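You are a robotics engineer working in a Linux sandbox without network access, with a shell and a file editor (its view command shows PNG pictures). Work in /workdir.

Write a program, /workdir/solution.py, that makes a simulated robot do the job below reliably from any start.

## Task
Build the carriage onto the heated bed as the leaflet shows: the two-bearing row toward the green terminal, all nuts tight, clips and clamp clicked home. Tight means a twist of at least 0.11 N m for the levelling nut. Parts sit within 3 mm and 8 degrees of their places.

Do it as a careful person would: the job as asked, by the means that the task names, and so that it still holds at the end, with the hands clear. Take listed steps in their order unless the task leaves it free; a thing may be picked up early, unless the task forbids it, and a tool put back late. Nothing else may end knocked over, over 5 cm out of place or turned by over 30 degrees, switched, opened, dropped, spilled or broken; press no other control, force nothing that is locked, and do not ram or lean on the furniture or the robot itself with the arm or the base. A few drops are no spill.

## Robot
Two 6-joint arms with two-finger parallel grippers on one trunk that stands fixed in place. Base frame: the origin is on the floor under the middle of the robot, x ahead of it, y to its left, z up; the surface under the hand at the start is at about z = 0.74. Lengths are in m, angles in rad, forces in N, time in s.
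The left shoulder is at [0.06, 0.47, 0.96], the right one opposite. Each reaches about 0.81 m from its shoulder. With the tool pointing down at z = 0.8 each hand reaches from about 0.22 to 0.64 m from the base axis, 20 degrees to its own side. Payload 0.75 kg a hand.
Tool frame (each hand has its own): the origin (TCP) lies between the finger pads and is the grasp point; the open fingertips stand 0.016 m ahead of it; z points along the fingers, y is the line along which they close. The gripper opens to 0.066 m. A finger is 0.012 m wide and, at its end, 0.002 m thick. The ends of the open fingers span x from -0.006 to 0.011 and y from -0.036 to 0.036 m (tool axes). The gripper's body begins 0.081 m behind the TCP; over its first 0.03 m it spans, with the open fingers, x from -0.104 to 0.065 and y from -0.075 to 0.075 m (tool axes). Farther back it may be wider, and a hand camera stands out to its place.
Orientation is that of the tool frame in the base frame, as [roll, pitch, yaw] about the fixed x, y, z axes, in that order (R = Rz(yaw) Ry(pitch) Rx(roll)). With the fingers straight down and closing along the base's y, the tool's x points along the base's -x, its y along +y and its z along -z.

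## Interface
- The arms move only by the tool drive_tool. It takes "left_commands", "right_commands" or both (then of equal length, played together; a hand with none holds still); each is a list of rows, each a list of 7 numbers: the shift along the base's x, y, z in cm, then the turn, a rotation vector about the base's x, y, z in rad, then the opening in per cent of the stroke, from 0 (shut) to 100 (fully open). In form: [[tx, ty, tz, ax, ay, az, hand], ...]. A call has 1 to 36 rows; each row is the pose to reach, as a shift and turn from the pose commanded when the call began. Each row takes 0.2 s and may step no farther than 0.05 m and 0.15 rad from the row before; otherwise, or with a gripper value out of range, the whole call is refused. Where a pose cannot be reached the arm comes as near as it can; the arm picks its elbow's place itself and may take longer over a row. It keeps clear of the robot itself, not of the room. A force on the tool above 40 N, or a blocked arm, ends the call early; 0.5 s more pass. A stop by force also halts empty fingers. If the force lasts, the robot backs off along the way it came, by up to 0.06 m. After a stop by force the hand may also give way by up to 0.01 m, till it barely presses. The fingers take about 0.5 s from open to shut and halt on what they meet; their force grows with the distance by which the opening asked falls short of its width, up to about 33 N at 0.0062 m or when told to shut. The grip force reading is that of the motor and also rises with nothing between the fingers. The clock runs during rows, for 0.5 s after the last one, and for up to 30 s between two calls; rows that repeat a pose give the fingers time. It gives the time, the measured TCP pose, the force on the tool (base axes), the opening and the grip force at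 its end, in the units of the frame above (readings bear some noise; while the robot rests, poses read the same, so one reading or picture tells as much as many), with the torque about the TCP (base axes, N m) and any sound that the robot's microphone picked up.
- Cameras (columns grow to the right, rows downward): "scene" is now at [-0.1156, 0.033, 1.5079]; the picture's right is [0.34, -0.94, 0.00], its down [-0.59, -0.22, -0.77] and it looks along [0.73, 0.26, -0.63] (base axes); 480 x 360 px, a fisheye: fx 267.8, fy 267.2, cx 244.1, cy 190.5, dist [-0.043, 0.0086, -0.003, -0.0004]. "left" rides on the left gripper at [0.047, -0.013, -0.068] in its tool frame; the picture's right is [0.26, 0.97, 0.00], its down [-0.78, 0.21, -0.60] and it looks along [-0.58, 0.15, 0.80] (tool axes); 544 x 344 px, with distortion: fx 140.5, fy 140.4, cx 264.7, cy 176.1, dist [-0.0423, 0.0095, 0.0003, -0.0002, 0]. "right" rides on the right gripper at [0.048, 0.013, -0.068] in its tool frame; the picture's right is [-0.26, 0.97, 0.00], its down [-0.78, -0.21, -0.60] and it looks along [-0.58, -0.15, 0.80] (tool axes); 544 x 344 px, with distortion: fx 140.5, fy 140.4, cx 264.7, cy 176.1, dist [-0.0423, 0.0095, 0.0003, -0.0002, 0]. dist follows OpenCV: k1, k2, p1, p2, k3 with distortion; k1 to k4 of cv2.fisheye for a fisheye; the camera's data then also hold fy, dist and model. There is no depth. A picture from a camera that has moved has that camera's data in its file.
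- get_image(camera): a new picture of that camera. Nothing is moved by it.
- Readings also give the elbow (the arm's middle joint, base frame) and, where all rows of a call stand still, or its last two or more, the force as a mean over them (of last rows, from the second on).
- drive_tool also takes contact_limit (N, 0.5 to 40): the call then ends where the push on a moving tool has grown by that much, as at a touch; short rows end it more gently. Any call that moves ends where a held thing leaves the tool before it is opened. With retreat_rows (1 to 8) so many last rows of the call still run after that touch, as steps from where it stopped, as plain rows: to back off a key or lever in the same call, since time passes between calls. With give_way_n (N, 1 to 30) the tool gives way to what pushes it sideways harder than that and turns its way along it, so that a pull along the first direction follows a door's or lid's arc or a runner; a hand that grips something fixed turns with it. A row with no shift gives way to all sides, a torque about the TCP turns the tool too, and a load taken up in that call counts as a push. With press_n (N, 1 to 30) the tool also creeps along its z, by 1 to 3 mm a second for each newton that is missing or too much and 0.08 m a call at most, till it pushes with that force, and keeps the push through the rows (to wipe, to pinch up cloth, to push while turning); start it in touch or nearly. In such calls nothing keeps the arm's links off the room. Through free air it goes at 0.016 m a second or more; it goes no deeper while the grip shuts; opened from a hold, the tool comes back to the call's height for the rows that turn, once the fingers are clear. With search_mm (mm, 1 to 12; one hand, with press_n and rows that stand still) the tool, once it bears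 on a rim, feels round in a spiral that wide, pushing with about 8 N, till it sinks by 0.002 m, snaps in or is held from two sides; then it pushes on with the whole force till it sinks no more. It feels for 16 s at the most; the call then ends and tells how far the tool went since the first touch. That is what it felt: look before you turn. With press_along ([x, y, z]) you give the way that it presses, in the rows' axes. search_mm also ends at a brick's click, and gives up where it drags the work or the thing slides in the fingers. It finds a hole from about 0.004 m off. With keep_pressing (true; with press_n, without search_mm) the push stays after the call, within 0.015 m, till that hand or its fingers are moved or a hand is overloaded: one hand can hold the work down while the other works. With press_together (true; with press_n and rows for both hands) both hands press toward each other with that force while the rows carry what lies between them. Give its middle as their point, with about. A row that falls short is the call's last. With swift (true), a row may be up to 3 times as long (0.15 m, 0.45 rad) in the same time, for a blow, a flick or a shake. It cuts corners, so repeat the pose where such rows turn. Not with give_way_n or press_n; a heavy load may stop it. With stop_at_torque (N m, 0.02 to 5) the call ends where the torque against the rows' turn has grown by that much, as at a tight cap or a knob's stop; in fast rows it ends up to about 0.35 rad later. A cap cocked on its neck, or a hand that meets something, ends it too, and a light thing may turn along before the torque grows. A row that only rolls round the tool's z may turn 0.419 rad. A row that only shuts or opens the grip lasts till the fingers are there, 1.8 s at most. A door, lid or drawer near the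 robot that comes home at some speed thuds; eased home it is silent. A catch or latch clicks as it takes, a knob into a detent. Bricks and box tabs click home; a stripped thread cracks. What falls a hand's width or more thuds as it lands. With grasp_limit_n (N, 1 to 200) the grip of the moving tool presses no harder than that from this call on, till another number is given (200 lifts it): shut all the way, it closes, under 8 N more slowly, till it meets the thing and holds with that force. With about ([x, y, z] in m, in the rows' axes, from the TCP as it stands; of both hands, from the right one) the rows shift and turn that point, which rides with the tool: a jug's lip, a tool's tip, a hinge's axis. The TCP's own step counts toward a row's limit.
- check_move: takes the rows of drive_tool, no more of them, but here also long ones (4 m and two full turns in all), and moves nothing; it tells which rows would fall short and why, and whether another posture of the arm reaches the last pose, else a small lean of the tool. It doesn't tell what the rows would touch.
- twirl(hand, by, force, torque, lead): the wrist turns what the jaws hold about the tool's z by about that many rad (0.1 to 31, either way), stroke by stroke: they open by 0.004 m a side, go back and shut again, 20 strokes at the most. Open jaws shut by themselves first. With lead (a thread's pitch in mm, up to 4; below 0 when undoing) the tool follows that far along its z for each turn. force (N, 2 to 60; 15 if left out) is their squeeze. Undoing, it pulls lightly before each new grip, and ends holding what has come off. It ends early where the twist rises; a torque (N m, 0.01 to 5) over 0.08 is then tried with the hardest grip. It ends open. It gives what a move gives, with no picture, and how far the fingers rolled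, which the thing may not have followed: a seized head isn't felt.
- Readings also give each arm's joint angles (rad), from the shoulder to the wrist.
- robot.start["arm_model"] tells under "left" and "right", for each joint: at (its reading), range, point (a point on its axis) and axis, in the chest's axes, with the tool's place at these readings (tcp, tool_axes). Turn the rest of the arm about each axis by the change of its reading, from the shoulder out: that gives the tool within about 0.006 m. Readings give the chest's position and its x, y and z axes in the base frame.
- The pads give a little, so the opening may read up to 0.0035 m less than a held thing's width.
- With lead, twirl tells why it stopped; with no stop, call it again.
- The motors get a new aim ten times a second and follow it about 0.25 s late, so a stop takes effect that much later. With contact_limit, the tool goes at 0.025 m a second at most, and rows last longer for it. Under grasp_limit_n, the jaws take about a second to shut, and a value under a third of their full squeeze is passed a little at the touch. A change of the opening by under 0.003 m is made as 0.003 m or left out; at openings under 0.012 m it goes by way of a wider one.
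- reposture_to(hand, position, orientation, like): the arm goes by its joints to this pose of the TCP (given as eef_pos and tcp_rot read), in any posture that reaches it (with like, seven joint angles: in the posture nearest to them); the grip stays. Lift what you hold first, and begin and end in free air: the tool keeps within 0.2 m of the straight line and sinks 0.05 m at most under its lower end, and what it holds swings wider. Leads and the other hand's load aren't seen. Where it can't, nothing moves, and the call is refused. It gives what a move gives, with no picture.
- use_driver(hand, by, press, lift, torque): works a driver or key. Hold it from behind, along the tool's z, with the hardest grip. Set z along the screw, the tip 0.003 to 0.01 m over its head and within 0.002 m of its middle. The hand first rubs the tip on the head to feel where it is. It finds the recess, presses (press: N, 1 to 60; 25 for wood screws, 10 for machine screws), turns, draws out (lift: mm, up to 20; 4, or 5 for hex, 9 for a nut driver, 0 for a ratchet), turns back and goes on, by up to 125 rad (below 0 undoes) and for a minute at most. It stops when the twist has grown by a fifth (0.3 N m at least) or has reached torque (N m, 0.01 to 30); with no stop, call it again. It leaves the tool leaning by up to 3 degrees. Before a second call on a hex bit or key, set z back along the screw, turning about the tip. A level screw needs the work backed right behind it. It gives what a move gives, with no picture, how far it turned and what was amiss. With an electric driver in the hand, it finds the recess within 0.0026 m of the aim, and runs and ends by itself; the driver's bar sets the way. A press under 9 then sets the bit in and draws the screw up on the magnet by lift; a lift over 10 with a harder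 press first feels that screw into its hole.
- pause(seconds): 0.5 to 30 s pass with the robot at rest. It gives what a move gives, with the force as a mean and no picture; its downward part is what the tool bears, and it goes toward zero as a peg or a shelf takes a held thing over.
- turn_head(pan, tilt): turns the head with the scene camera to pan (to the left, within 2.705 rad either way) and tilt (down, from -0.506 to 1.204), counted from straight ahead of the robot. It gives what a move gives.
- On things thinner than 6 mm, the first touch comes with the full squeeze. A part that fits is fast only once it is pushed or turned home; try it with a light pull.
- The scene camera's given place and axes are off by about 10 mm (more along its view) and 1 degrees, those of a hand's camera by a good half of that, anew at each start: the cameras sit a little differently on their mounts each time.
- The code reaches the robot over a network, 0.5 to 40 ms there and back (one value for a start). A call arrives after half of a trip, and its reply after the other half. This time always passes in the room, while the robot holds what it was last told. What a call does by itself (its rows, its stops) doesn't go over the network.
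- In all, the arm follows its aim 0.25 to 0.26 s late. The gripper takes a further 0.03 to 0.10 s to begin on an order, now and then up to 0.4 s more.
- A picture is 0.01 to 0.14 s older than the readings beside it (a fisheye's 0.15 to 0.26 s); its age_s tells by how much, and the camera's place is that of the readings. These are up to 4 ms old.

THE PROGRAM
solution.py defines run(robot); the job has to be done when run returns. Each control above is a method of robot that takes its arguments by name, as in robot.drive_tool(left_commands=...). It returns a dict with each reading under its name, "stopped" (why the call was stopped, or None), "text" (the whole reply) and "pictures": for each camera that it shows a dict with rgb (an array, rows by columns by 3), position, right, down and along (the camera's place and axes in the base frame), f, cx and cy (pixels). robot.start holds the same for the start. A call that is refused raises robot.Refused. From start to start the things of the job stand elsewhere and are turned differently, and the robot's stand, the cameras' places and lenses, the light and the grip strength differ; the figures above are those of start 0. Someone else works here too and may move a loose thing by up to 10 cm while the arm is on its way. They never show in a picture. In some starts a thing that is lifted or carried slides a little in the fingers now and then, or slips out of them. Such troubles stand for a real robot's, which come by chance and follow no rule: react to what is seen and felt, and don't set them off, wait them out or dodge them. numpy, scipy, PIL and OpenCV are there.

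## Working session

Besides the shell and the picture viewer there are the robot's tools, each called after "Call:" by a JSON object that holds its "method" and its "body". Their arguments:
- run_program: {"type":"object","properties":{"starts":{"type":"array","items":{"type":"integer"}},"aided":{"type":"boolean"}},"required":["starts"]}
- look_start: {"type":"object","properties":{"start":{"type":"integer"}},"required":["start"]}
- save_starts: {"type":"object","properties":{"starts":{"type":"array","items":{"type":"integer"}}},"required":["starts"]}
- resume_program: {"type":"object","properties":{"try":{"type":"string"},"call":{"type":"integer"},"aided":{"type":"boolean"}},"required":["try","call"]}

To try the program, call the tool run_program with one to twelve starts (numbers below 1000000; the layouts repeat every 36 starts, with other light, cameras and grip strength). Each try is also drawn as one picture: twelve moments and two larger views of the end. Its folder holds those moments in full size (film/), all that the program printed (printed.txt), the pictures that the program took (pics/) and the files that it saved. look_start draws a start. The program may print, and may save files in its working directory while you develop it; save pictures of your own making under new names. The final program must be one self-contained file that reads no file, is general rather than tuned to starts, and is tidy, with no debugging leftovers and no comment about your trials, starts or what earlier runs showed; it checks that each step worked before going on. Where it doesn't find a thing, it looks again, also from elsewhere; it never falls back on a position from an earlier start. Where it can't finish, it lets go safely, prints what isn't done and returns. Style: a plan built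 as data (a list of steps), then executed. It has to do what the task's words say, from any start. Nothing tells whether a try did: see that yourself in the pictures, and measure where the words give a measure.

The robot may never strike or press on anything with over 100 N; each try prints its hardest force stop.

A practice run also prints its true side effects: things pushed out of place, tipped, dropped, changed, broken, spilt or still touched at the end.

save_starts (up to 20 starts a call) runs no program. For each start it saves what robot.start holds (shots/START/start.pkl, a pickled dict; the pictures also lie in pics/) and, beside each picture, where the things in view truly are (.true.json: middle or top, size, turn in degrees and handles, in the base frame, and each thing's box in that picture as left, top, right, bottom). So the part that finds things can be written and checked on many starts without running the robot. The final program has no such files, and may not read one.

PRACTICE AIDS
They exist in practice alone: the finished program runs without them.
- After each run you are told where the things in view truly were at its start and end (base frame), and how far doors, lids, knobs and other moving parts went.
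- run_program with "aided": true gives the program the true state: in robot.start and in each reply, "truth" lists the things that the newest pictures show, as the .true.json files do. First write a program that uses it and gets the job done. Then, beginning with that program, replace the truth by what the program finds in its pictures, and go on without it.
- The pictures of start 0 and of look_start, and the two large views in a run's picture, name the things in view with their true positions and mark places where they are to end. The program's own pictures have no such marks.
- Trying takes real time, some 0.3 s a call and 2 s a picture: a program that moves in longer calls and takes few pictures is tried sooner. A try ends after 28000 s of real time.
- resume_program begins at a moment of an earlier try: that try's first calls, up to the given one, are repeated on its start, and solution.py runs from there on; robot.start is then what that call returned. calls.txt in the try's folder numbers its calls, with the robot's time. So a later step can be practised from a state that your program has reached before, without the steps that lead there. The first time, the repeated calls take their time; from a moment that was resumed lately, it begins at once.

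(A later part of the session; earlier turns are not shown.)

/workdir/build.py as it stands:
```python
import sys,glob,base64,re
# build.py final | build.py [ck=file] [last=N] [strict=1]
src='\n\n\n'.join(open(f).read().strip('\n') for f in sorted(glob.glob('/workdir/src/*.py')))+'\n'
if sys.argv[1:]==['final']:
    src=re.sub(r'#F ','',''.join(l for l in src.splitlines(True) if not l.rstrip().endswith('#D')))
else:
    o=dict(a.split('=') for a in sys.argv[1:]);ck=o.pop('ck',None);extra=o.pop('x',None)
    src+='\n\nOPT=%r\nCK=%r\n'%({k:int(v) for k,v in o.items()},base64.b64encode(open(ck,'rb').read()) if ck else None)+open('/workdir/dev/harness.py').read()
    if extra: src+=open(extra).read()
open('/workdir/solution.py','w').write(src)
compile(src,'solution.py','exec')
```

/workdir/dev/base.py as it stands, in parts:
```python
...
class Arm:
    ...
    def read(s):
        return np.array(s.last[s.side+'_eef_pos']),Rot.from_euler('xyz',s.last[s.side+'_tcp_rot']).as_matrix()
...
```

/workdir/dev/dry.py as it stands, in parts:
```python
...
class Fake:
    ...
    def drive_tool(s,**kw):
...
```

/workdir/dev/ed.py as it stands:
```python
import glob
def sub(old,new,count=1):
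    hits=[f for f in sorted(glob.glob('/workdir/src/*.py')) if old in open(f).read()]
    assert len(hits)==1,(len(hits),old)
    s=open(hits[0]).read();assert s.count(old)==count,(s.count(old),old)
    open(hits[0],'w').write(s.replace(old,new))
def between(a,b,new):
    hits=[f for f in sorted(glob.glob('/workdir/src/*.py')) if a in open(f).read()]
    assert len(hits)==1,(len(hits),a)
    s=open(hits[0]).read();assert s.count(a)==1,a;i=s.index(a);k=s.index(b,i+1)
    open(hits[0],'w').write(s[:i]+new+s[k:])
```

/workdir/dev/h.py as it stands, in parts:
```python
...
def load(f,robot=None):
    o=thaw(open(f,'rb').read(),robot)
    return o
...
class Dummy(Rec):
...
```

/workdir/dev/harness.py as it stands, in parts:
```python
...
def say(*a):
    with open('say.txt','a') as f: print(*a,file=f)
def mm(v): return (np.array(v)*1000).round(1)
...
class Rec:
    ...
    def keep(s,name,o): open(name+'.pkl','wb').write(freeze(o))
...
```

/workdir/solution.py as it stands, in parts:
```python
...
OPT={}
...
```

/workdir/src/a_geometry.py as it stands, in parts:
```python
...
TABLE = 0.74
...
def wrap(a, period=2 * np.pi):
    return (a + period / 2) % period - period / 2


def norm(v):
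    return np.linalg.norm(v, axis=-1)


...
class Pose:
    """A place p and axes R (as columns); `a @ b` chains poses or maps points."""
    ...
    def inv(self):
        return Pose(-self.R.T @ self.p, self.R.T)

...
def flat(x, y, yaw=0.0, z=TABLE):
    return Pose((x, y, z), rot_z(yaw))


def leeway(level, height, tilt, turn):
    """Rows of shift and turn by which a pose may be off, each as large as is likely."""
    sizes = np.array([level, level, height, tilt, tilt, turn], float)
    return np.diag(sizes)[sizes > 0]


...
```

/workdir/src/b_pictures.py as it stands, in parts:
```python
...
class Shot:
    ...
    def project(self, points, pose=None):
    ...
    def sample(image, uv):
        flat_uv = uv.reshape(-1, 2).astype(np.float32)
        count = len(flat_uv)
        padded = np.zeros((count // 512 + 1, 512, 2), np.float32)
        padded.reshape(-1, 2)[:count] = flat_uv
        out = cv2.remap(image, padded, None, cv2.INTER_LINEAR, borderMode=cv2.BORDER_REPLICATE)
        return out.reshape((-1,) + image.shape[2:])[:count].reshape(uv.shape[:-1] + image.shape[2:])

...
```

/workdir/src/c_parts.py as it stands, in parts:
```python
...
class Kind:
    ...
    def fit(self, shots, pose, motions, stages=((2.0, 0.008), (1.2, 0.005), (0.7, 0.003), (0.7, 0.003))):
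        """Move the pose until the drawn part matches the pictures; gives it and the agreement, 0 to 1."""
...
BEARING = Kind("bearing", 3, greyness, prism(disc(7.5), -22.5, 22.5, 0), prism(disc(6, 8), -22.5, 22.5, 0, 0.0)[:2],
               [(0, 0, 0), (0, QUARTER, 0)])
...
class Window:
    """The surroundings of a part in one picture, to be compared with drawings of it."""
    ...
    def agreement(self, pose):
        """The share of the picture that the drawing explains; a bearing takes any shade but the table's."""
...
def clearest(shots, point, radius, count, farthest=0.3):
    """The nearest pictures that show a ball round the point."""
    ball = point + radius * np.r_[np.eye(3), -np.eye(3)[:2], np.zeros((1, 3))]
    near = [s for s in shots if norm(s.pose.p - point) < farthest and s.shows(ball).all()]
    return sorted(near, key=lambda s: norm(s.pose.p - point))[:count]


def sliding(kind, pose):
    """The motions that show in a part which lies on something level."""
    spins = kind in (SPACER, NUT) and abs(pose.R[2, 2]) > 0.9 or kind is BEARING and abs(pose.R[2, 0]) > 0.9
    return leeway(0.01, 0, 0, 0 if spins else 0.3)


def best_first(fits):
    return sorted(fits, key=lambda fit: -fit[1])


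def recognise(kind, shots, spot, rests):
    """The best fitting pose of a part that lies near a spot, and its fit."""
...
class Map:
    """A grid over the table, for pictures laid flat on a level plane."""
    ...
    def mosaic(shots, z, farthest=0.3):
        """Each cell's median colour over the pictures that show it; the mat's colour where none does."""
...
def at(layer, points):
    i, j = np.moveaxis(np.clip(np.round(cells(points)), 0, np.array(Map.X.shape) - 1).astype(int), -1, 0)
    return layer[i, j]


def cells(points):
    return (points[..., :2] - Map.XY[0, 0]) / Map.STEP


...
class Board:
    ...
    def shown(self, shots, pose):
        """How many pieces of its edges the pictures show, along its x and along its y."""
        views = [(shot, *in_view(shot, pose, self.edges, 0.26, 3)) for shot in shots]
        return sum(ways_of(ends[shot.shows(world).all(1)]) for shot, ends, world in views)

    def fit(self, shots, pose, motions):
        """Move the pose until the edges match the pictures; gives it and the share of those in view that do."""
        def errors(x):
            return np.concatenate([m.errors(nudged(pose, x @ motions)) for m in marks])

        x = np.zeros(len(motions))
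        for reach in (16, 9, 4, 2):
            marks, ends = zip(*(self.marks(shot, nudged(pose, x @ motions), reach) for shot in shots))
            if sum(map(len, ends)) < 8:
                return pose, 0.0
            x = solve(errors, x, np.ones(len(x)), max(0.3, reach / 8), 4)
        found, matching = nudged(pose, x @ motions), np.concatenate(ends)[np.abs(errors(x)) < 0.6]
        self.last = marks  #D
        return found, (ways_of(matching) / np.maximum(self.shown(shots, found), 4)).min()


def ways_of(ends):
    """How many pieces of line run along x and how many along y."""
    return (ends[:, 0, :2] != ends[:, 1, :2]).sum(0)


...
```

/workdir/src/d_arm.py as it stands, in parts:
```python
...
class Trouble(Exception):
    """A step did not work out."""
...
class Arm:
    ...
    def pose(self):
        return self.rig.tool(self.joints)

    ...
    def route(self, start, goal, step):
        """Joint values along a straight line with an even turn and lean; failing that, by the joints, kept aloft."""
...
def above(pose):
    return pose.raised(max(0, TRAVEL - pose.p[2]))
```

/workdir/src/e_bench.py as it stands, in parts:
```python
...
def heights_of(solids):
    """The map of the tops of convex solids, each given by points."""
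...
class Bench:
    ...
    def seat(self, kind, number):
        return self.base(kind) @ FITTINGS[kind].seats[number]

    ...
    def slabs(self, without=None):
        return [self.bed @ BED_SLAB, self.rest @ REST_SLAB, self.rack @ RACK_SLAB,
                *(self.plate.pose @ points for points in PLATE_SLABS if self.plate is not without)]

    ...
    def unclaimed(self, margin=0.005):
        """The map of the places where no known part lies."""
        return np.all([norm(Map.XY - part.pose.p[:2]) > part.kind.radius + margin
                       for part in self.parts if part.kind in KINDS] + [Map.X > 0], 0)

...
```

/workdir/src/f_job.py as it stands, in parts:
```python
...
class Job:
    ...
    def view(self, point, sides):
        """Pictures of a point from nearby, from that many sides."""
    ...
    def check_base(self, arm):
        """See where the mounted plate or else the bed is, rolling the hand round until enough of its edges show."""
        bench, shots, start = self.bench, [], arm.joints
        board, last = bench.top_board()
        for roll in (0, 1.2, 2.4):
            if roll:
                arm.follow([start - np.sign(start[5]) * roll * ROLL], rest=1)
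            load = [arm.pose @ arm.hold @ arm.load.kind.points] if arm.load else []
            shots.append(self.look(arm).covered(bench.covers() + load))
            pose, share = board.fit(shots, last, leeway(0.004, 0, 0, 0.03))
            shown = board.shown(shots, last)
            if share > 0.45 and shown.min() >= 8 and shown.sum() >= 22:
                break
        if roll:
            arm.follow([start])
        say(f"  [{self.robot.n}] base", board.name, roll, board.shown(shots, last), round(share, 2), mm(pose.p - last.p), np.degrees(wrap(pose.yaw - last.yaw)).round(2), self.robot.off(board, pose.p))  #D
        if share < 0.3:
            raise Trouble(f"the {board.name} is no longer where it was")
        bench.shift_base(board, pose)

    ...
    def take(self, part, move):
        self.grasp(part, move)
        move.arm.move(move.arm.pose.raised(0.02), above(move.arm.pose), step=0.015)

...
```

```bash
cd /workdir && cat > /tmp/e3.py <<'E'
exec(open('/workdir/dev/ed.py').read())
sub('''    def fit(self, shots, pose, motions):
        """Move the pose until the edges match the pictures; gives it and the share of those in view that do."""
''','''    def fit(self, shots, pose, motions, fewest=0):
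        """Move the pose until the edges match the pictures; gives it and the share of those in view that do.

        The poorer of the two directions counts, unless it has too few pieces in view.
        """
''')
sub('''        return found, (ways_of(matching) / np.maximum(self.shown(shots, found), 4)).min()
''','''        shown = self.shown(shots, found)
        return found, min((ways_of(matching) / np.maximum(shown, 4))[shown >= fewest], default=0.0)
''')
sub("pose, share = board.fit(shots, last, leeway(0.004, 0, 0, 0.03))","pose, share = board.fit(shots, last, leeway(0.004, 0, 0, 0.03), fewest=6)")
E
python3 /tmp/e3.py; grep "^== 1[678]" runs/058_start158/say.txt; grep -m2 "stock clip" runs/058_start164/say.txt | cut -c1-170
cat > dev/x_bdrop.py <<'E'

_ins=Job.insert
DROPS=[OPT['row']]
def _insert(s,arm,seat,way):
    if arm.load.kind is BEARING and DROPS:
        row=DROPS.pop()
        goal=above((s.bench.seat(BEARING,seat)@way)@arm.hold.inv())
        aims=arm.aims(arm.route(arm.pose,goal,0.03));say('rows',len(aims))
        rows=arm.rows(aims)
        for r in rows[len(rows)-row:]: r[6]=90
        arm.take(s.robot.drive_tool(**{arm.side+'_commands':rows+rows[-1:]*2}));arm.aim=aims[-1].copy();arm.opening=0.06;arm.load=None
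        s.robot.pause(seconds=3)
        raise Trouble('dropped')
    return _ins(s,arm,seat,way)
Job.insert=_insert
_fl=Job.find_loose
def _find_loose(s,shots):
    s.robot.keep('drop',(s,shots));say('truth',[(t['centre'],t['yaw'],t['tilt']) for t in s.robot.truth if 'linear' in t['name']])
    if OPT.get('stop'):
        s.robot.keep('close',s.view(s.bench.plate.pose.p,4));say('truth',[(t['centre'],t['yaw'],t['tilt']) for t in s.robot.truth if 'linear' in t['name']])
        s.robot.strict=1;raise Trouble('end')
    return _fl(s,shots)
Job.find_loose=_find_loose
E
python3 build.py ck=runs/058_start158/ck17.pkl row=2 stop=1 last=19 x=dev/x_bdrop.py
```

```text
== 16 lay in bearing 1 call 586 t 975 real 1975
== 17 lay in bearing 2 call 605 t 1008 real 2035
== 18 lay in bearing 3 call 621 t 1036 real 2082
stock clip 3 [(0.99, 443.5, -264.5, 'T[-1 -1  0]t90'), (0.98, 335.3, -94.1, 'T[-1  0  0]t90'), (0.97, 328.6, 96.9, 'T[-1  0  0]t90'), (0.68, 310.2, -96.7, 'T[24  3  0]t90
stock clip 3 [(0.99, 443.7, -264.5, 'T[-2  0  0]t90'), (0.98, 328.7, 96.9, 'T[-1  0  0]t90'), (0.96, 271.9, -88.5, 'T[-1  0  0]t90'), (0.71, 245.8, -88.7, 'T[25  1  0]t90
```

Call:
{"method": "resume_program", "body": {"try": "058_start158", "call": 605, "aided": true}}

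```text
start 158: the program ran to its end; ended at 1146 s after 90 calls; force stops 0; side effects: none; picture: runs/059_start158/film.png
truly, at the start (base frame, m): heated bed middle [0.559, -0.021, 0.76], turned -82.0 degrees; carriage plate middle [0.553, 0.191, 0.762], turned -94.0 degrees; silicone spacer middle [0.416, 0.092, 0.749], turned 112.0 degrees; silicone spacer middle [0.306, 0.181, 0.749], turned 58.0 degrees; silicone spacer middle [0.369, 0.005, 0.749], turned -61.0 degrees; silicone spacer middle [0.33, 0.051, 0.749], turned -29.0 degrees; linear bearing middle [0.326, -0.22, 0.752], turned -174.0 degrees; linear bearing middle [0.366, -0.217, 0.752], turned -174.0 degrees; linear bearing middle [0.406, -0.213, 0.752], turned -174.0 degrees; levelling nut middle [0.589, -0.276, 0.748], turned -30.0 degrees; levelling nut middle [0.632, -0.357, 0.748], turned 98.0 degrees; levelling nut middle [0.342, -0.081, 0.748], turned 171.0 degrees; levelling nut middle [0.579, -0.178, 0.748], turned -161.0 degrees; bearing clip middle [0.463, -0.282, 0.747], turned -64.0 degrees; bearing clip middle [0.443, -0.156, 0.747], turned 108.0 degrees; bearing clip middle [0.354, -0.312, 0.747], turned 10.0 degrees
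truly, at the end (base frame, m): heated bed middle [0.367, -0.007, 0.76], turned -86.0 degrees; carriage plate middle [0.367, -0.006, 0.77], turned -86.0 degrees; silicone spacer middle [0.292, 0.059, 0.753], turned 95.0 degrees; silicone spacer middle [0.303, -0.081, 0.753], turned -162.0 degrees; silicone spacer middle [0.442, -0.071, 0.753], turned -11.0 degrees; silicone spacer middle [0.432, 0.068, 0.753], turned -114.0 degrees; linear bearing middle [0.337, -0.008, 0.777], turned -176.0 degrees; linear bearing middle [0.376, -0.032, 0.773], turned -4.0 degrees; linear bearing middle [0.403, -0.214, 0.752], turned -174.0 degrees; levelling nut middle [0.442, -0.071, 0.774], turned 15.0 degrees; levelling nut middle [0.292, 0.058, 0.774], turned 127.0 degrees; levelling nut middle [0.432, 0.068, 0.774], turned -1.0 degrees; levelling nut middle [0.303, -0.082, 0.774], turned -3.0 degrees; bearing clip middle [0.463, -0.282, 0.747], turned -64.0 degrees; bearing clip middle [0.443, -0.156, 0.747], turned 108.0 degrees; bearing clip middle [0.354, -0.312, 0.747], turned 10.0 degrees
lay in bearing 2: dropped
look over the table: end
```

```bash
cd /workdir; grep -v "^stock [cnr]" runs/059_start158/say.txt | sed 's/  */ /g; s/\[ /[/g' | cut -c1-200 | head -30
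```

```text
== 17 lay in bearing 2 call 605 t 0 real 0
[605] take bearing right [366. -215.3 752. ] 0.07 leans 0.0 -0.2
 [608] hover 0.88 [-0.7 -0.4 0. ] T[-1 -2 0]t90
 rack 0.78 [-1.6 -1. 0. ] T[0 -2 0]t90
 [609] down r miss [-0.2 -1.2 -1.2] 0.1 F [1.7 1.3 2.2] w 0.0602
rows 9
TROUBLE [613] lay in bearing 2: dropped
board rack [0.89] 0.89 [363.4 -217.1 744.5] 
board plate [0.71] 0.71 [368.1 -4.6 765. ] T[-1 -1 5]
stock seat nut 0 0.99 [-0.2 -1. -4.2]
stock seat nut 1 0.99 [0.3 -1.1 -4.7]
stock seat nut 2 0.99 [0.3 -0.5 -4.3]
stock seat nut 3 0.99 [-0.2 -1.1 -4.8]
stock seat bearing 2 0.88 [0.4 0.6 -1.1]
truth [([0.337, -0.008, 0.777], -176.0, 90), ([0.376, -0.032, 0.773], -4.0, 90), ([0.403, -0.214, 0.752], -174.0, 90)]
truth [([0.337, -0.008, 0.777], -176.0, 90), ([0.376, -0.032, 0.773], -4.0, 90), ([0.403, -0.214, 0.752], -174.0, 90)]
TROUBLE [695] look over the table: end
END call 695 t 1146 real 134
```

```bash
cd /workdir && python3 build.py ck=runs/058_start158/ck17.pkl row=3 stop=1 last=19 x=dev/x_bdrop.py
```

```text
(no output)
```

Call:
{"method": "resume_program", "body": {"try": "058_start158", "call": 605, "aided": true}}

```text
start 158: the program ran to its end; ended at 1146 s after 90 calls; force stops 0; side effects: none; picture: runs/060_start158/film.png
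truly, at the start (base frame, m): heated bed middle [0.559, -0.021, 0.76], turned -82.0 degrees; carriage plate middle [0.553, 0.191, 0.762], turned -94.0 degrees; silicone spacer middle [0.416, 0.092, 0.749], turned 112.0 degrees; silicone spacer middle [0.306, 0.181, 0.749], turned 58.0 degrees; silicone spacer middle [0.369, 0.005, 0.749], turned -61.0 degrees; silicone spacer middle [0.33, 0.051, 0.749], turned -29.0 degrees; linear bearing middle [0.326, -0.22, 0.752], turned -174.0 degrees; linear bearing middle [0.366, -0.217, 0.752], turned -174.0 degrees; linear bearing middle [0.406, -0.213, 0.752], turned -174.0 degrees; levelling nut middle [0.589, -0.276, 0.748], turned -30.0 degrees; levelling nut middle [0.632, -0.357, 0.748], turned 98.0 degrees; levelling nut middle [0.342, -0.081, 0.748], turned 171.0 degrees; levelling nut middle [0.579, -0.178, 0.748], turned -161.0 degrees; bearing clip middle [0.463, -0.282, 0.747], turned -64.0 degrees; bearing clip middle [0.443, -0.156, 0.747], turned 108.0 degrees; bearing clip middle [0.354, -0.312, 0.747], turned 10.0 degrees
truly, at the end (base frame, m): heated bed middle [0.367, -0.007, 0.76], turned -86.0 degrees; carriage plate middle [0.367, -0.006, 0.77], turned -86.0 degrees; silicone spacer middle [0.292, 0.059, 0.753], turned 95.0 degrees; silicone spacer middle [0.303, -0.081, 0.753], turned -162.0 degrees; silicone spacer middle [0.442, -0.071, 0.753], turned -11.0 degrees; silicone spacer middle [0.432, 0.068, 0.753], turned -114.0 degrees; linear bearing middle [0.337, -0.008, 0.777], turned -176.0 degrees; linear bearing middle [0.33, -0.077, 0.773], turned 16.0 degrees; linear bearing middle [0.404, -0.214, 0.752], turned -174.0 degrees; levelling nut middle [0.442, -0.071, 0.774], turned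 15.0 degrees; levelling nut middle [0.292, 0.058, 0.774], turned 127.0 degrees; levelling nut middle [0.432, 0.068, 0.774], turned -1.0 degrees; levelling nut middle [0.303, -0.082, 0.774], turned -3.0 degrees; bearing clip middle [0.463, -0.282, 0.747], turned -64.0 degrees; bearing clip middle [0.443, -0.156, 0.747], turned 108.0 degrees; bearing clip middle [0.354, -0.312, 0.747], turned 10.0 degrees
lay in bearing 2: dropped
look over the table: end
```

```bash
cd /workdir && python3 build.py ck=runs/058_start158/ck17.pkl row=4 stop=1 last=19 x=dev/x_bdrop.py
```

```text
(no output)
```

Call:
{"method": "resume_program", "body": {"try": "058_start158", "call": 605, "aided": true}}

```text
start 158: the program ran to its end; ended at 1147 s after 90 calls; force stops 0; side effects: none; picture: runs/061_start158/film.png
truly, at the start (base frame, m): heated bed middle [0.559, -0.021, 0.76], turned -82.0 degrees; carriage plate middle [0.553, 0.191, 0.762], turned -94.0 degrees; silicone spacer middle [0.416, 0.092, 0.749], turned 112.0 degrees; silicone spacer middle [0.306, 0.181, 0.749], turned 58.0 degrees; silicone spacer middle [0.369, 0.005, 0.749], turned -61.0 degrees; silicone spacer middle [0.33, 0.051, 0.749], turned -29.0 degrees; linear bearing middle [0.326, -0.22, 0.752], turned -174.0 degrees; linear bearing middle [0.366, -0.217, 0.752], turned -174.0 degrees; linear bearing middle [0.406, -0.213, 0.752], turned -174.0 degrees; levelling nut middle [0.589, -0.276, 0.748], turned -30.0 degrees; levelling nut middle [0.632, -0.357, 0.748], turned 98.0 degrees; levelling nut middle [0.342, -0.081, 0.748], turned 171.0 degrees; levelling nut middle [0.579, -0.178, 0.748], turned -161.0 degrees; bearing clip middle [0.463, -0.282, 0.747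], turned -64.0 degrees; bearing clip middle [0.443, -0.156, 0.747], turned 108.0 degrees; bearing clip middle [0.354, -0.312, 0.747], turned 10.0 degrees
truly, at the end (base frame, m): heated bed middle [0.367, -0.007, 0.76], turned -86.0 degrees; carriage plate middle [0.367, -0.006, 0.77], turned -86.0 degrees; silicone spacer middle [0.292, 0.059, 0.753], turned 95.0 degrees; silicone spacer middle [0.303, -0.081, 0.753], turned -162.0 degrees; silicone spacer middle [0.442, -0.071, 0.753], turned -11.0 degrees; silicone spacer middle [0.432, 0.068, 0.753], turned -114.0 degrees; linear bearing middle [0.337, -0.008, 0.777], turned -176.0 degrees; linear bearing middle [0.39, -0.11, 0.762], turned 158.0 degrees; linear bearing middle [0.404, -0.214, 0.752], turned -174.0 degrees; levelling nut middle [0.442, -0.071, 0.774], turned 15.0 degrees; levelling nut middle [0.292, 0.058, 0.774], turned 127.0 degrees; levelling nut middle [0.432, 0.068, 0.774], turned -1.0 degrees; levelling nut middle [0.303, -0.082, 0.774], turned -3.0 degrees; bearing clip middle [0.463, -0.282, 0.747], turned -64.0 degrees; bearing clip middle [0.443, -0.156, 0.747], turned 108.0 degrees; bearing clip middle [0.354, -0.312, 0.747], turned 10.0 degrees
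lay in bearing 2: dropped
look over the table: end
```

```bash
cd /workdir && python3 build.py ck=runs/058_start158/ck17.pkl row=1 stop=1 last=19 x=dev/x_bdrop.py
```

```text
(no output)
```

Call:
{"method": "resume_program", "body": {"try": "058_start158", "call": 605, "aided": true}}

```text
start 158: the program ran to its end; ended at 1146 s after 90 calls; force stops 0; side effects: none; picture: runs/062_start158/film.png
truly, at the start (base frame, m): heated bed middle [0.559, -0.021, 0.76], turned -82.0 degrees; carriage plate middle [0.553, 0.191, 0.762], turned -94.0 degrees; silicone spacer middle [0.416, 0.092, 0.749], turned 112.0 degrees; silicone spacer middle [0.306, 0.181, 0.749], turned 58.0 degrees; silicone spacer middle [0.369, 0.005, 0.749], turned -61.0 degrees; silicone spacer middle [0.33, 0.051, 0.749], turned -29.0 degrees; linear bearing middle [0.326, -0.22, 0.752], turned -174.0 degrees; linear bearing middle [0.366, -0.217, 0.752], turned -174.0 degrees; linear bearing middle [0.406, -0.213, 0.752], turned -174.0 degrees; levelling nut middle [0.589, -0.276, 0.748], turned -30.0 degrees; levelling nut middle [0.632, -0.357, 0.748], turned 98.0 degrees; levelling nut middle [0.342, -0.081, 0.748], turned 171.0 degrees; levelling nut middle [0.579, -0.178, 0.748], turned -161.0 degrees; bearing clip middle [0.463, -0.282, 0.747], turned -64.0 degrees; bearing clip middle [0.443, -0.156, 0.747], turned 108.0 degrees; bearing clip middle [0.354, -0.312, 0.747], turned 10.0 degrees
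truly, at the end (base frame, m): heated bed middle [0.367, -0.007, 0.76], turned -86.0 degrees; carriage plate middle [0.367, -0.006, 0.77], turned -86.0 degrees; silicone spacer middle [0.292, 0.059, 0.753], turned 95.0 degrees; silicone spacer middle [0.303, -0.081, 0.753], turned -162.0 degrees; silicone spacer middle [0.442, -0.071, 0.753], turned -11.0 degrees; silicone spacer middle [0.432, 0.068, 0.753], turned -114.0 degrees; linear bearing middle [0.337, -0.008, 0.777], turned -176.0 degrees; linear bearing middle [0.394, -0.003, 0.782], turned -176.0 degrees; linear bearing middle [0.404, -0.214, 0.752], turned -175.0 degrees; levelling nut middle [0.442, -0.071, 0.774], turned 15.0 degrees; levelling nut middle [0.292, 0.058, 0.774], turned 127.0 degrees; levelling nut middle [0.432, 0.068, 0.774], turned -1.0 degrees; levelling nut middle [0.303, -0.082, 0.774], turned -3.0 degrees; bearing clip middle [0.463, -0.282, 0.747], turned -64.0 degrees; bearing clip middle [0.443, -0.156, 0.747], turned 108.0 degrees; bearing clip middle [0.354, -0.312, 0.747], turned 10.0 degrees
lay in bearing 2: dropped
look over the table: end
```

```bash
cd /workdir; for r in 060 061 062; do grep "^truth\|stock seat bearing" runs/${r}_start158/say.txt | head -3| cut -c1-200; done
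```

```text
stock seat bearing 2 0.87 [ 0.5  0.6 -0.4]
truth [([0.337, -0.008, 0.777], -176.0, 90), ([0.33, -0.077, 0.773], 16.0, 90), ([0.404, -0.214, 0.752], -174.0, 90)]
truth [([0.337, -0.008, 0.777], -176.0, 90), ([0.33, -0.077, 0.773], 16.0, 90), ([0.404, -0.214, 0.752], -174.0, 90)]
stock seat bearing 2 0.89 [ 0.6  0.7 -0.2]
truth [([0.337, -0.008, 0.777], -176.0, 90), ([0.39, -0.11, 0.762], 158.0, 0), ([0.404, -0.214, 0.752], -174.0, 90)]
truth [([0.337, -0.008, 0.777], -176.0, 90), ([0.39, -0.11, 0.762], 158.0, 0), ([0.404, -0.214, 0.752], -174.0, 90)]
stock seat bearing 2 0.89 [ 0.2  0.6 -0.7]
truth [([0.337, -0.008, 0.777], -176.0, 90), ([0.394, -0.003, 0.782], -176.0, 90), ([0.404, -0.214, 0.752], -175.0, 90)]
truth [([0.337, -0.008, 0.777], -176.0, 90), ([0.394, -0.003, 0.782], -176.0, 90), ([0.404, -0.214, 0.752], -175.0, 90)]
```

```bash
cd /workdir && cat > /tmp/v2.py <<'E'
exec(open('/workdir/dev/h.py').read())
T={'059':(0.376,-0.032,0.773,-4),'060':(0.33,-0.077,0.773,16),'061':(0.39,-0.11,0.762,0),'062':(0.394,-0.003,0.782,-176)}
ims=[];ms=[]
for r,t in T.items():
    j,shots=load(f'runs/{r}_start158/drop.pkl',Dummy());close=load(f'runs/{r}_start158/close.pkl')
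    for s in shots+close: s.rgb=s.rgb.astype(np.float32)
    b=j.bench;floor=np.maximum(heights_of(b.slabs()),TABLE)
    mos,seen=Map.mosaic(shots,floor+0.01)
    i,k=cells(b.plate.pose.p).astype(int)
    ms.append(cv2.resize(mos[i-70:i+70,k-70:k+70].clip(0,255).astype(np.uint8),(400,400)))
    p=np.array(t[:3])+[.001,.001,0]
    s=clearest(close+shots,p,0.015,1)[0];u,v=s.project(p[None])[0].astype(int)
    im=np.pad(s.rgb.clip(0,255).astype(np.uint8),((80,80),(80,80),(0,0)))[v:v+160,u:u+160]
    ims.append(cv2.resize(im,(400,400),interpolation=cv2.INTER_CUBIC))
    pose=flat(*p[:2],np.radians(t[3]),p[2]) if r!='061' else Pose(p,BEARING.rests[1].R)
    for S in(shots,close):
        near=clearest(S,p,0.015,4)
        f,fit=BEARING.fit(near,pose,sliding(BEARING,pose));print(r,len(near),round(fit,2),mm(f.p-pose.p),np.degrees(wrap(f.yaw-pose.yaw)).round(),[round(Window(BEARING,s,f,0.7,0.003).agreement(f),2) for s in near])
cv2.imwrite('/tmp/a.png',np.vstack([np.hstack(ms),np.hstack(ims)])[...,::-1])
E
python3 /tmp/v2.py
```

```text
059 4 -1.55 [-0.8 -1.1  0. ] -7.0 [-1.83, -0.98, -1.28, -1.09]
059 4 -0.81 [-0.5  2.3  0. ] -13.0 [-0.77, -0.9, -1.11, -0.4]
060 4 -1.31 [-4.1 -2.4  0. ] 6.0 [-1.28, -1.46, -1.0, -1.15]
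060 3 -0.78 [-4.9 -1.4  0. ] 0.0 [-1.62, -0.73, -0.48]
061 4 0.52 [-0.8  0.1  0. ] 0.0 [0.59, 0.85, 0.31, 0.45]
061 3 0.49 [-1.  -0.2  0. ] 0.0 [0.82, 0.49, 0.08]
062 4 -0.34 [-4.7 -2.2  0. ] -6.0 [-0.29, -0.27, -0.34, 0.39]
062 4 -0.82 [-2.  -1.1  0. ] -8.0 [-0.28, -0.51, -1.07, -1.06]
```

View /tmp/a.png

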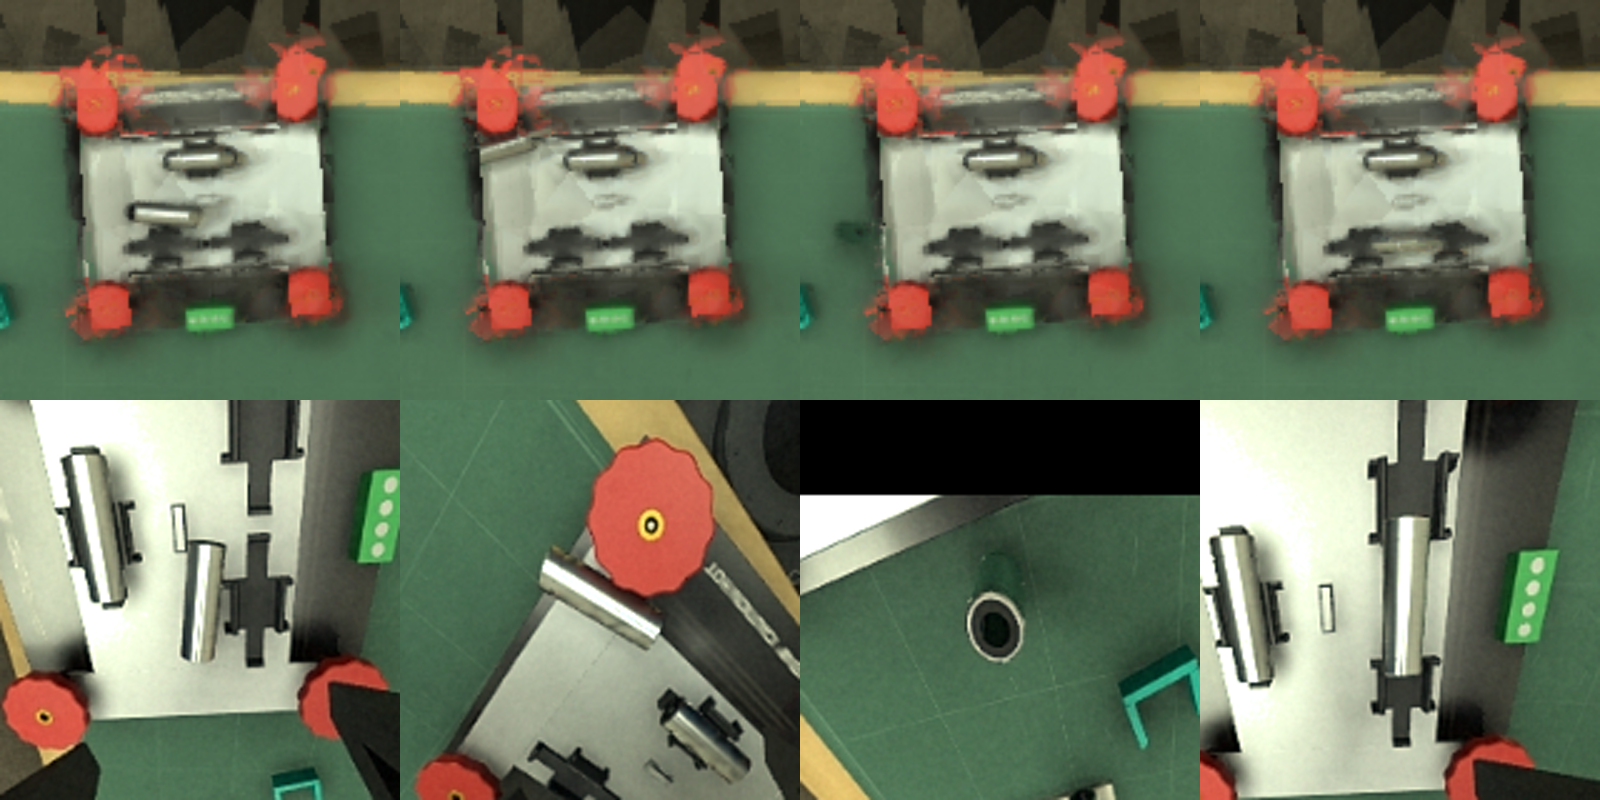

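```bash
cd /workdir && cat > /tmp/v3.py <<'E'
exec(open('/workdir/dev/h.py').read())
T={'059':(0.376,-0.032,0.773,-4),'060':(0.33,-0.077,0.773,16),'062':(0.394,-0.003,0.782,-176),'061':(0.39,-0.11,0.762,0)}
for r,t in T.items():
    j,shots=load(f'runs/{r}_start158/drop.pkl',Dummy());close=load(f'runs/{r}_start158/close.pkl')
    for s in shots+close: s.rgb=s.rgb.astype(np.float32)
    b=j.bench;floor=np.maximum(heights_of(b.slabs()),TABLE)
    p=np.array(t[:3])+[.001,.001,0]
    pose=flat(*p[:2],np.radians(t[3]+90),p[2]) if r!='061' else Pose(p,BEARING.rests[1].R)
    for S in(shots,close):
        near=clearest(S,p,0.015,4)
        f,fit=BEARING.fit(near,pose,sliding(BEARING,pose));print(r,len(near),round(fit,2),mm(f.p-pose.p),np.degrees(wrap(f.yaw-pose.yaw)).round(),[round(Window(BEARING,s,f,0.7,0.003).agreement(f),2) for s in near])
    t0=time.time();found=[]
    for x,y in product(np.arange(-4,5)*0.02,repeat=2):
        spot=b.bed@np.array([x,y,0]);spot[2]=at(floor,spot)
        if not at(b.unclaimed(-0.01),spot): continue
        found.append(recognise(BEARING,shots,spot,BEARING.rests[:1]))
    print('  t',round(time.time()-t0),[(round(f,2),*mm(q.p-p).round(),round(np.degrees(q.yaw))) for q,f in best_first(found)[:8]])
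E
python3 /tmp/v3.py
```

```text
059 4 0.93 [0. 0. 0.] -0.0 [0.92, 0.92, 0.97, 0.95]
059 4 0.93 [-0.3  0.   0. ] -0.0 [0.9, 0.89, 0.95, 0.96]
  t 95 [(0.94, 0.0, -0.0, -0.0, 86), (0.94, -1.0, 1.0, -0.0, 86), (0.93, 45.0, 13.0, -22.0, 94), (0.93, 0.0, -0.0, -0.0, 86), (0.93, -89.0, 29.0, -22.0, 92), (0.92, -89.0, 18.0, -22.0, 92), (0.92, -89.0, 7.0, -22.0, 93), (0.91, -52.0, 74.0, -0.0, 94)]
060 4 0.88 [-0.3 -0.3  0. ] -0.0 [0.87, 0.9, 0.88, 0.84]
060 3 0.92 [-0.6 -0.3  0. ] 0.0 [0.94, 0.92, 0.89]
  t 90 [(0.93, -44.0, 76.0, -22.0, 92), (0.92, -43.0, 66.0, -22.0, 93), (0.92, 38.0, -7.0, -0.0, -176), (0.91, 91.0, 57.0, -22.0, 93), (0.91, 12.0, 142.0, -0.0, -178), (0.91, -43.0, 50.0, -22.0, -87), (0.9, -5.0, 119.0, -0.0, 94), (0.9, -0.0, -0.0, -0.0, 106)]
062 4 0.92 [0.6 0.  0. ] -0.0 [0.93, 0.91, 0.94, 0.83]
062 4 0.91 [-0.4  0.   0. ] 0.0 [0.84, 0.91, 0.96, 0.92]
  t 94 [(0.96, -16.0, -74.0, -10.0, 4), (0.94, 27.0, -16.0, -30.0, 94), (0.92, -108.0, 2.0, -30.0, -88), (0.91, -19.0, -80.0, -10.0, 4), (0.91, -107.0, -13.0, -30.0, -87), (0.9, -107.0, -21.0, -30.0, -87), (0.9, -70.0, 45.0, -10.0, -86), (0.9, -16.0, -33.0, -10.0, -87)]
061 4 0.52 [-0.8  0.1  0. ] 0.0 [0.59, 0.85, 0.31, 0.45]
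061 3 0.49 [-1.  -0.2  0. ] 0.0 [0.82, 0.49, 0.08]
  t 99 [(0.92, 31.0, 91.0, -10.0, -86), (0.92, -104.0, 110.0, -10.0, -88), (0.92, -103.0, 96.0, -10.0, -88), (0.91, -66.0, 152.0, 10.0, 94), (0.91, -13.0, 27.0, 10.0, -175), (0.9, -103.0, 84.0, -10.0, -87), (0.89, -77.0, 85.0, -10.0, 96), (0.89, -79.0, 115.0, -10.0, -89)]
```

```bash
cd /workdir && sed -n '/^class Shot/,/^def /p' src/b_pictures.py | grep -n "def \|\"\"\"" | head -30; cat > /tmp/v4.py <<'E'
exec(open('/workdir/dev/h.py').read())
def gleam(shots,pose):
    out=[]
    for s in clearest(shots,pose.p,0.015,4):
        axis=pose.R[:,0];across=np.cross(axis,s.pose.p-pose.p);across/=norm(across)
        pts=pose.p+np.linspace(-0.018,0.018,7)[:,None,None]*axis+np.linspace(-0.008,0.008,17)[:,None]*across
        g=s.sample(s.rgb,s.project(pts.reshape(-1,3))).reshape(7,17,3).min(2)
        flank=np.maximum(np.minimum.accumulate(g,1),np.minimum.accumulate(g[:,::-1],1)[:,::-1])
        r=(g-flank).max(1)
        out.append(np.sort(r)[1])
    return np.round(out).astype(int).tolist()
T={'059':(0.376,-0.032,0.773,-4),'060':(0.33,-0.077,0.773,16),'062':(0.394,-0.003,0.782,-176),'061':(0.39,-0.11,0.762,0)}
for r,t in T.items():
    j,shots=load(f'runs/{r}_start158/drop.pkl',Dummy());close=load(f'runs/{r}_start158/close.pkl')
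    for s in shots+close: s.rgb=s.rgb.astype(np.float32)
    b=j.bench;floor=np.maximum(heights_of(b.slabs()),TABLE)
    p=np.array(t[:3])+[.001,.001,0]
    pose=flat(*p[:2],np.radians(t[3]+90),p[2])
    print(r,'true',gleam(shots,pose),gleam(close,pose))
    t0=time.time();found=[]
    for x,y in product(np.arange(-4,5)*0.02,repeat=2):
        spot=b.bed@np.array([x,y,0]);spot[2]=at(floor,spot)
        if not at(b.unclaimed(-0.01),spot): continue
        q,f=recognise(BEARING,shots,spot,BEARING.rests[:1])
        if f>0.7: found.append((np.median(gleam(shots,q) or [0]),round(f,2),mm(q.p-p).round().tolist(),round(np.degrees(q.yaw)),gleam(shots,q)))
    for f in sorted(found,reverse=True)[:7]: print('   ',*f)
E
python3 /tmp/v4.py
```

```text
2:    """A picture with its lens and the camera's pose."""
4:    def __init__(self, picture, pose=None, joints=None):
16:    def project(self, points, pose=None):
29:    def inside(self, uv, margin=2):
32:    def hide(self, points):
33:        """Mark what a convex body covers."""
39:    def covered(self, bodies):
40:        """A copy in which these convex bodies are marked."""
46:    def without(self, bodies):
47:        """A copy in which these convex bodies are marked and painted over."""
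52:    def shows(self, points):
58:    def sample(image, uv):
66:    def profiles(self, image, ends, reach, along=8):
67:        """Mean profiles of an image across short pieces of line, (n, 2, 3), from their left to their right."""
76:    def balance(self, mat):
77:        """Scale the colours so that the mat has its reference colour; False if it is hardly seen."""
94:    def mat_mask(self):
100:def peaks(response, offsets):
059 true [187, 182, 179, 125] [70, 34, 182, 38]
    179.5 0.94 [0.0, -0.0, -0.0] 86 [186, 180, 179, 124]
    176.5 0.93 [0.0, -0.0, -0.0] 86 [176, 184, 177, 124]
    176.0 0.94 [-1.0, 1.0, -0.0] 86 [176, 187, 176, 121]
    60.5 0.74 [34.0, 26.0, -0.0] 95 [140, 13, 108, 11]
    21.0 0.82 [-90.0, 47.0, -22.0] 90 [2, 2, 40, 65]
    19.0 0.93 [-89.0, 29.0, -22.0] 92 [3, 0, 71, 35]
    15.5 0.92 [-89.0, 18.0, -22.0] 92 [3, 2, 63, 28]
060 true [175, 107, 35, 128] [170, 198, 110]
    119.0 0.9 [-0.0, -0.0, -0.0] 106 [179, 104, 38, 134]
    116.5 0.89 [-0.0, -0.0, -0.0] -74 [174, 108, 28, 125]
    104.0 0.83 [-4.0, -1.0, -0.0] 106 [136, 71, 119, 89]
    66.0 0.76 [80.0, 71.0, -0.0] 95 [137, 16, 116, 11]
    24.0 0.93 [-44.0, 76.0, -22.0] 92 [6, 0, 65, 42]
    22.0 0.81 [-44.0, 91.0, -22.0] -91 [5, 3, 39, 60]
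    15.5 0.92 [-43.0, 66.0, -22.0] 93 [3, 4, 62, 27]
062 true [165, 176, 146, 25] [39, 54, 168, 58]
    130.0 0.88 [-2.0, -0.0, -10.0] 93 [137, 179, 123, 7]
    83.5 0.8 [13.0, 0.0, -10.0] -86 [106, 73, 94, 65]
    25.5 0.92 [-108.0, 2.0, -30.0] -88 [5, 1, 68, 46]
    23.5 0.8 [-108.0, 17.0, -30.0] 89 [2, 3, 44, 59]
    20.0 0.91 [-107.0, -13.0, -30.0] -87 [3, 2, 64, 37]
    13.0 0.9 [-107.0, -21.0, -30.0] -87 [1, 1, 51, 25]
    11.0 0.83 [-74.0, 30.0, -30.0] 93 [15, 11, 8, 11]
061 true [2, 2, 3, 1] [2, 3, 0]
    72.0 0.76 [20.0, 104.0, 10.0] 96 [135, 9, 135, 6]
    24.5 0.92 [-104.0, 110.0, -10.0] -88 [5, 1, 70, 44]
    23.0 0.82 [-104.0, 124.0, -10.0] -90 [4, 2, 42, 59]
    18.0 0.92 [-103.0, 96.0, -10.0] -88 [2, 1, 68, 34]
    12.0 0.9 [-103.0, 84.0, -10.0] -87 [2, 0, 50, 22]
    7.5 0.83 [-70.0, 137.0, -10.0] -87 [8, 7, 7, 11]
    7.0 0.7 [-39.0, 22.0, 10.0] -176 [2, 3, 14, 11]
```

```bash
cd /workdir && ls && wc -l src/*.py && cat build.py && cat /tmp/v4.py
```

```text
build.py
dev
lay.py
old
pics
runs
shots
solution.py
src
src_bak1
src_bak2
src_bak3
src_bak4
src_bak5
src_bak6
start0
tl.py
   144 src/a_geometry.py
   292 src/b_pictures.py
   352 src/c_parts.py
   263 src/d_arm.py
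   394 src/e_bench.py
   642 src/f_job.py
  2087 total
import sys,glob,base64,re
# build.py final | build.py [ck=file] [last=N] [strict=1]
src='\n\n\n'.join(open(f).read().strip('\n') for f in sorted(glob.glob('/workdir/src/*.py')))+'\n'
if sys.argv[1:]==['final']:
    src=re.sub(r'#F ','',''.join(l for l in src.splitlines(True) if not l.rstrip().endswith('#D')))
else:
    o=dict(a.split('=') for a in sys.argv[1:]);ck=o.pop('ck',None);extra=o.pop('x',None)
    src+='\n\nOPT=%r\nCK=%r\n'%({k:int(v) for k,v in o.items()},base64.b64encode(open(ck,'rb').read()) if ck else None)+open('/workdir/dev/harness.py').read()
    if extra: src+=open(extra).read()
open('/workdir/solution.py','w').write(src)
compile(src,'solution.py','exec')
exec(open('/workdir/dev/h.py').read())
def gleam(shots,pose):
    out=[]
    for s in clearest(shots,pose.p,0.015,4):
        axis=pose.R[:,0];across=np.cross(axis,s.pose.p-pose.p);across/=norm(across)
        pts=pose.p+np.linspace(-0.018,0.018,7)[:,None,None]*axis+np.linspace(-0.008,0.008,17)[:,None]*across
        g=s.sample(s.rgb,s.project(pts.reshape(-1,3))).reshape(7,17,3).min(2)
        flank=np.maximum(np.minimum.accumulate(g,1),np.minimum.accumulate(g[:,::-1],1)[:,::-1])
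        r=(g-flank).max(1)
        out.append(np.sort(r)[1])
    return np.round(out).astype(int).tolist()
T={'059':(0.376,-0.032,0.773,-4),'060':(0.33,-0.077,0.773,16),'062':(0.394,-0.003,0.782,-176),'061':(0.39,-0.11,0.762,0)}
for r,t in T.items():
    j,shots=load(f'runs/{r}_start158/drop.pkl',Dummy());close=load(f'runs/{r}_start158/close.pkl')
    for s in shots+close: s.rgb=s.rgb.astype(np.float32)
    b=j.bench;floor=np.maximum(heights_of(b.slabs()),TABLE)
    p=np.array(t[:3])+[.001,.001,0]
    pose=flat(*p[:2],np.radians(t[3]+90),p[2])
    print(r,'true',gleam(shots,pose),gleam(close,pose))
    t0=time.time();found=[]
    for x,y in product(np.arange(-4,5)*0.02,repeat=2):
        spot=b.bed@np.array([x,y,0]);spot[2]=at(floor,spot)
        if not at(b.unclaimed(-0.01),spot): continue
        q,f=recognise(BEARING,shots,spot,BEARING.rests[:1])
        if f>0.7: found.append((np.median(gleam(shots,q) or [0]),round(f,2),mm(q.p-p).round().tolist(),round(np.degrees(q.yaw)),gleam(shots,q)))
    for f in sorted(found,reverse=True)[:7]: print('   ',*f)
```

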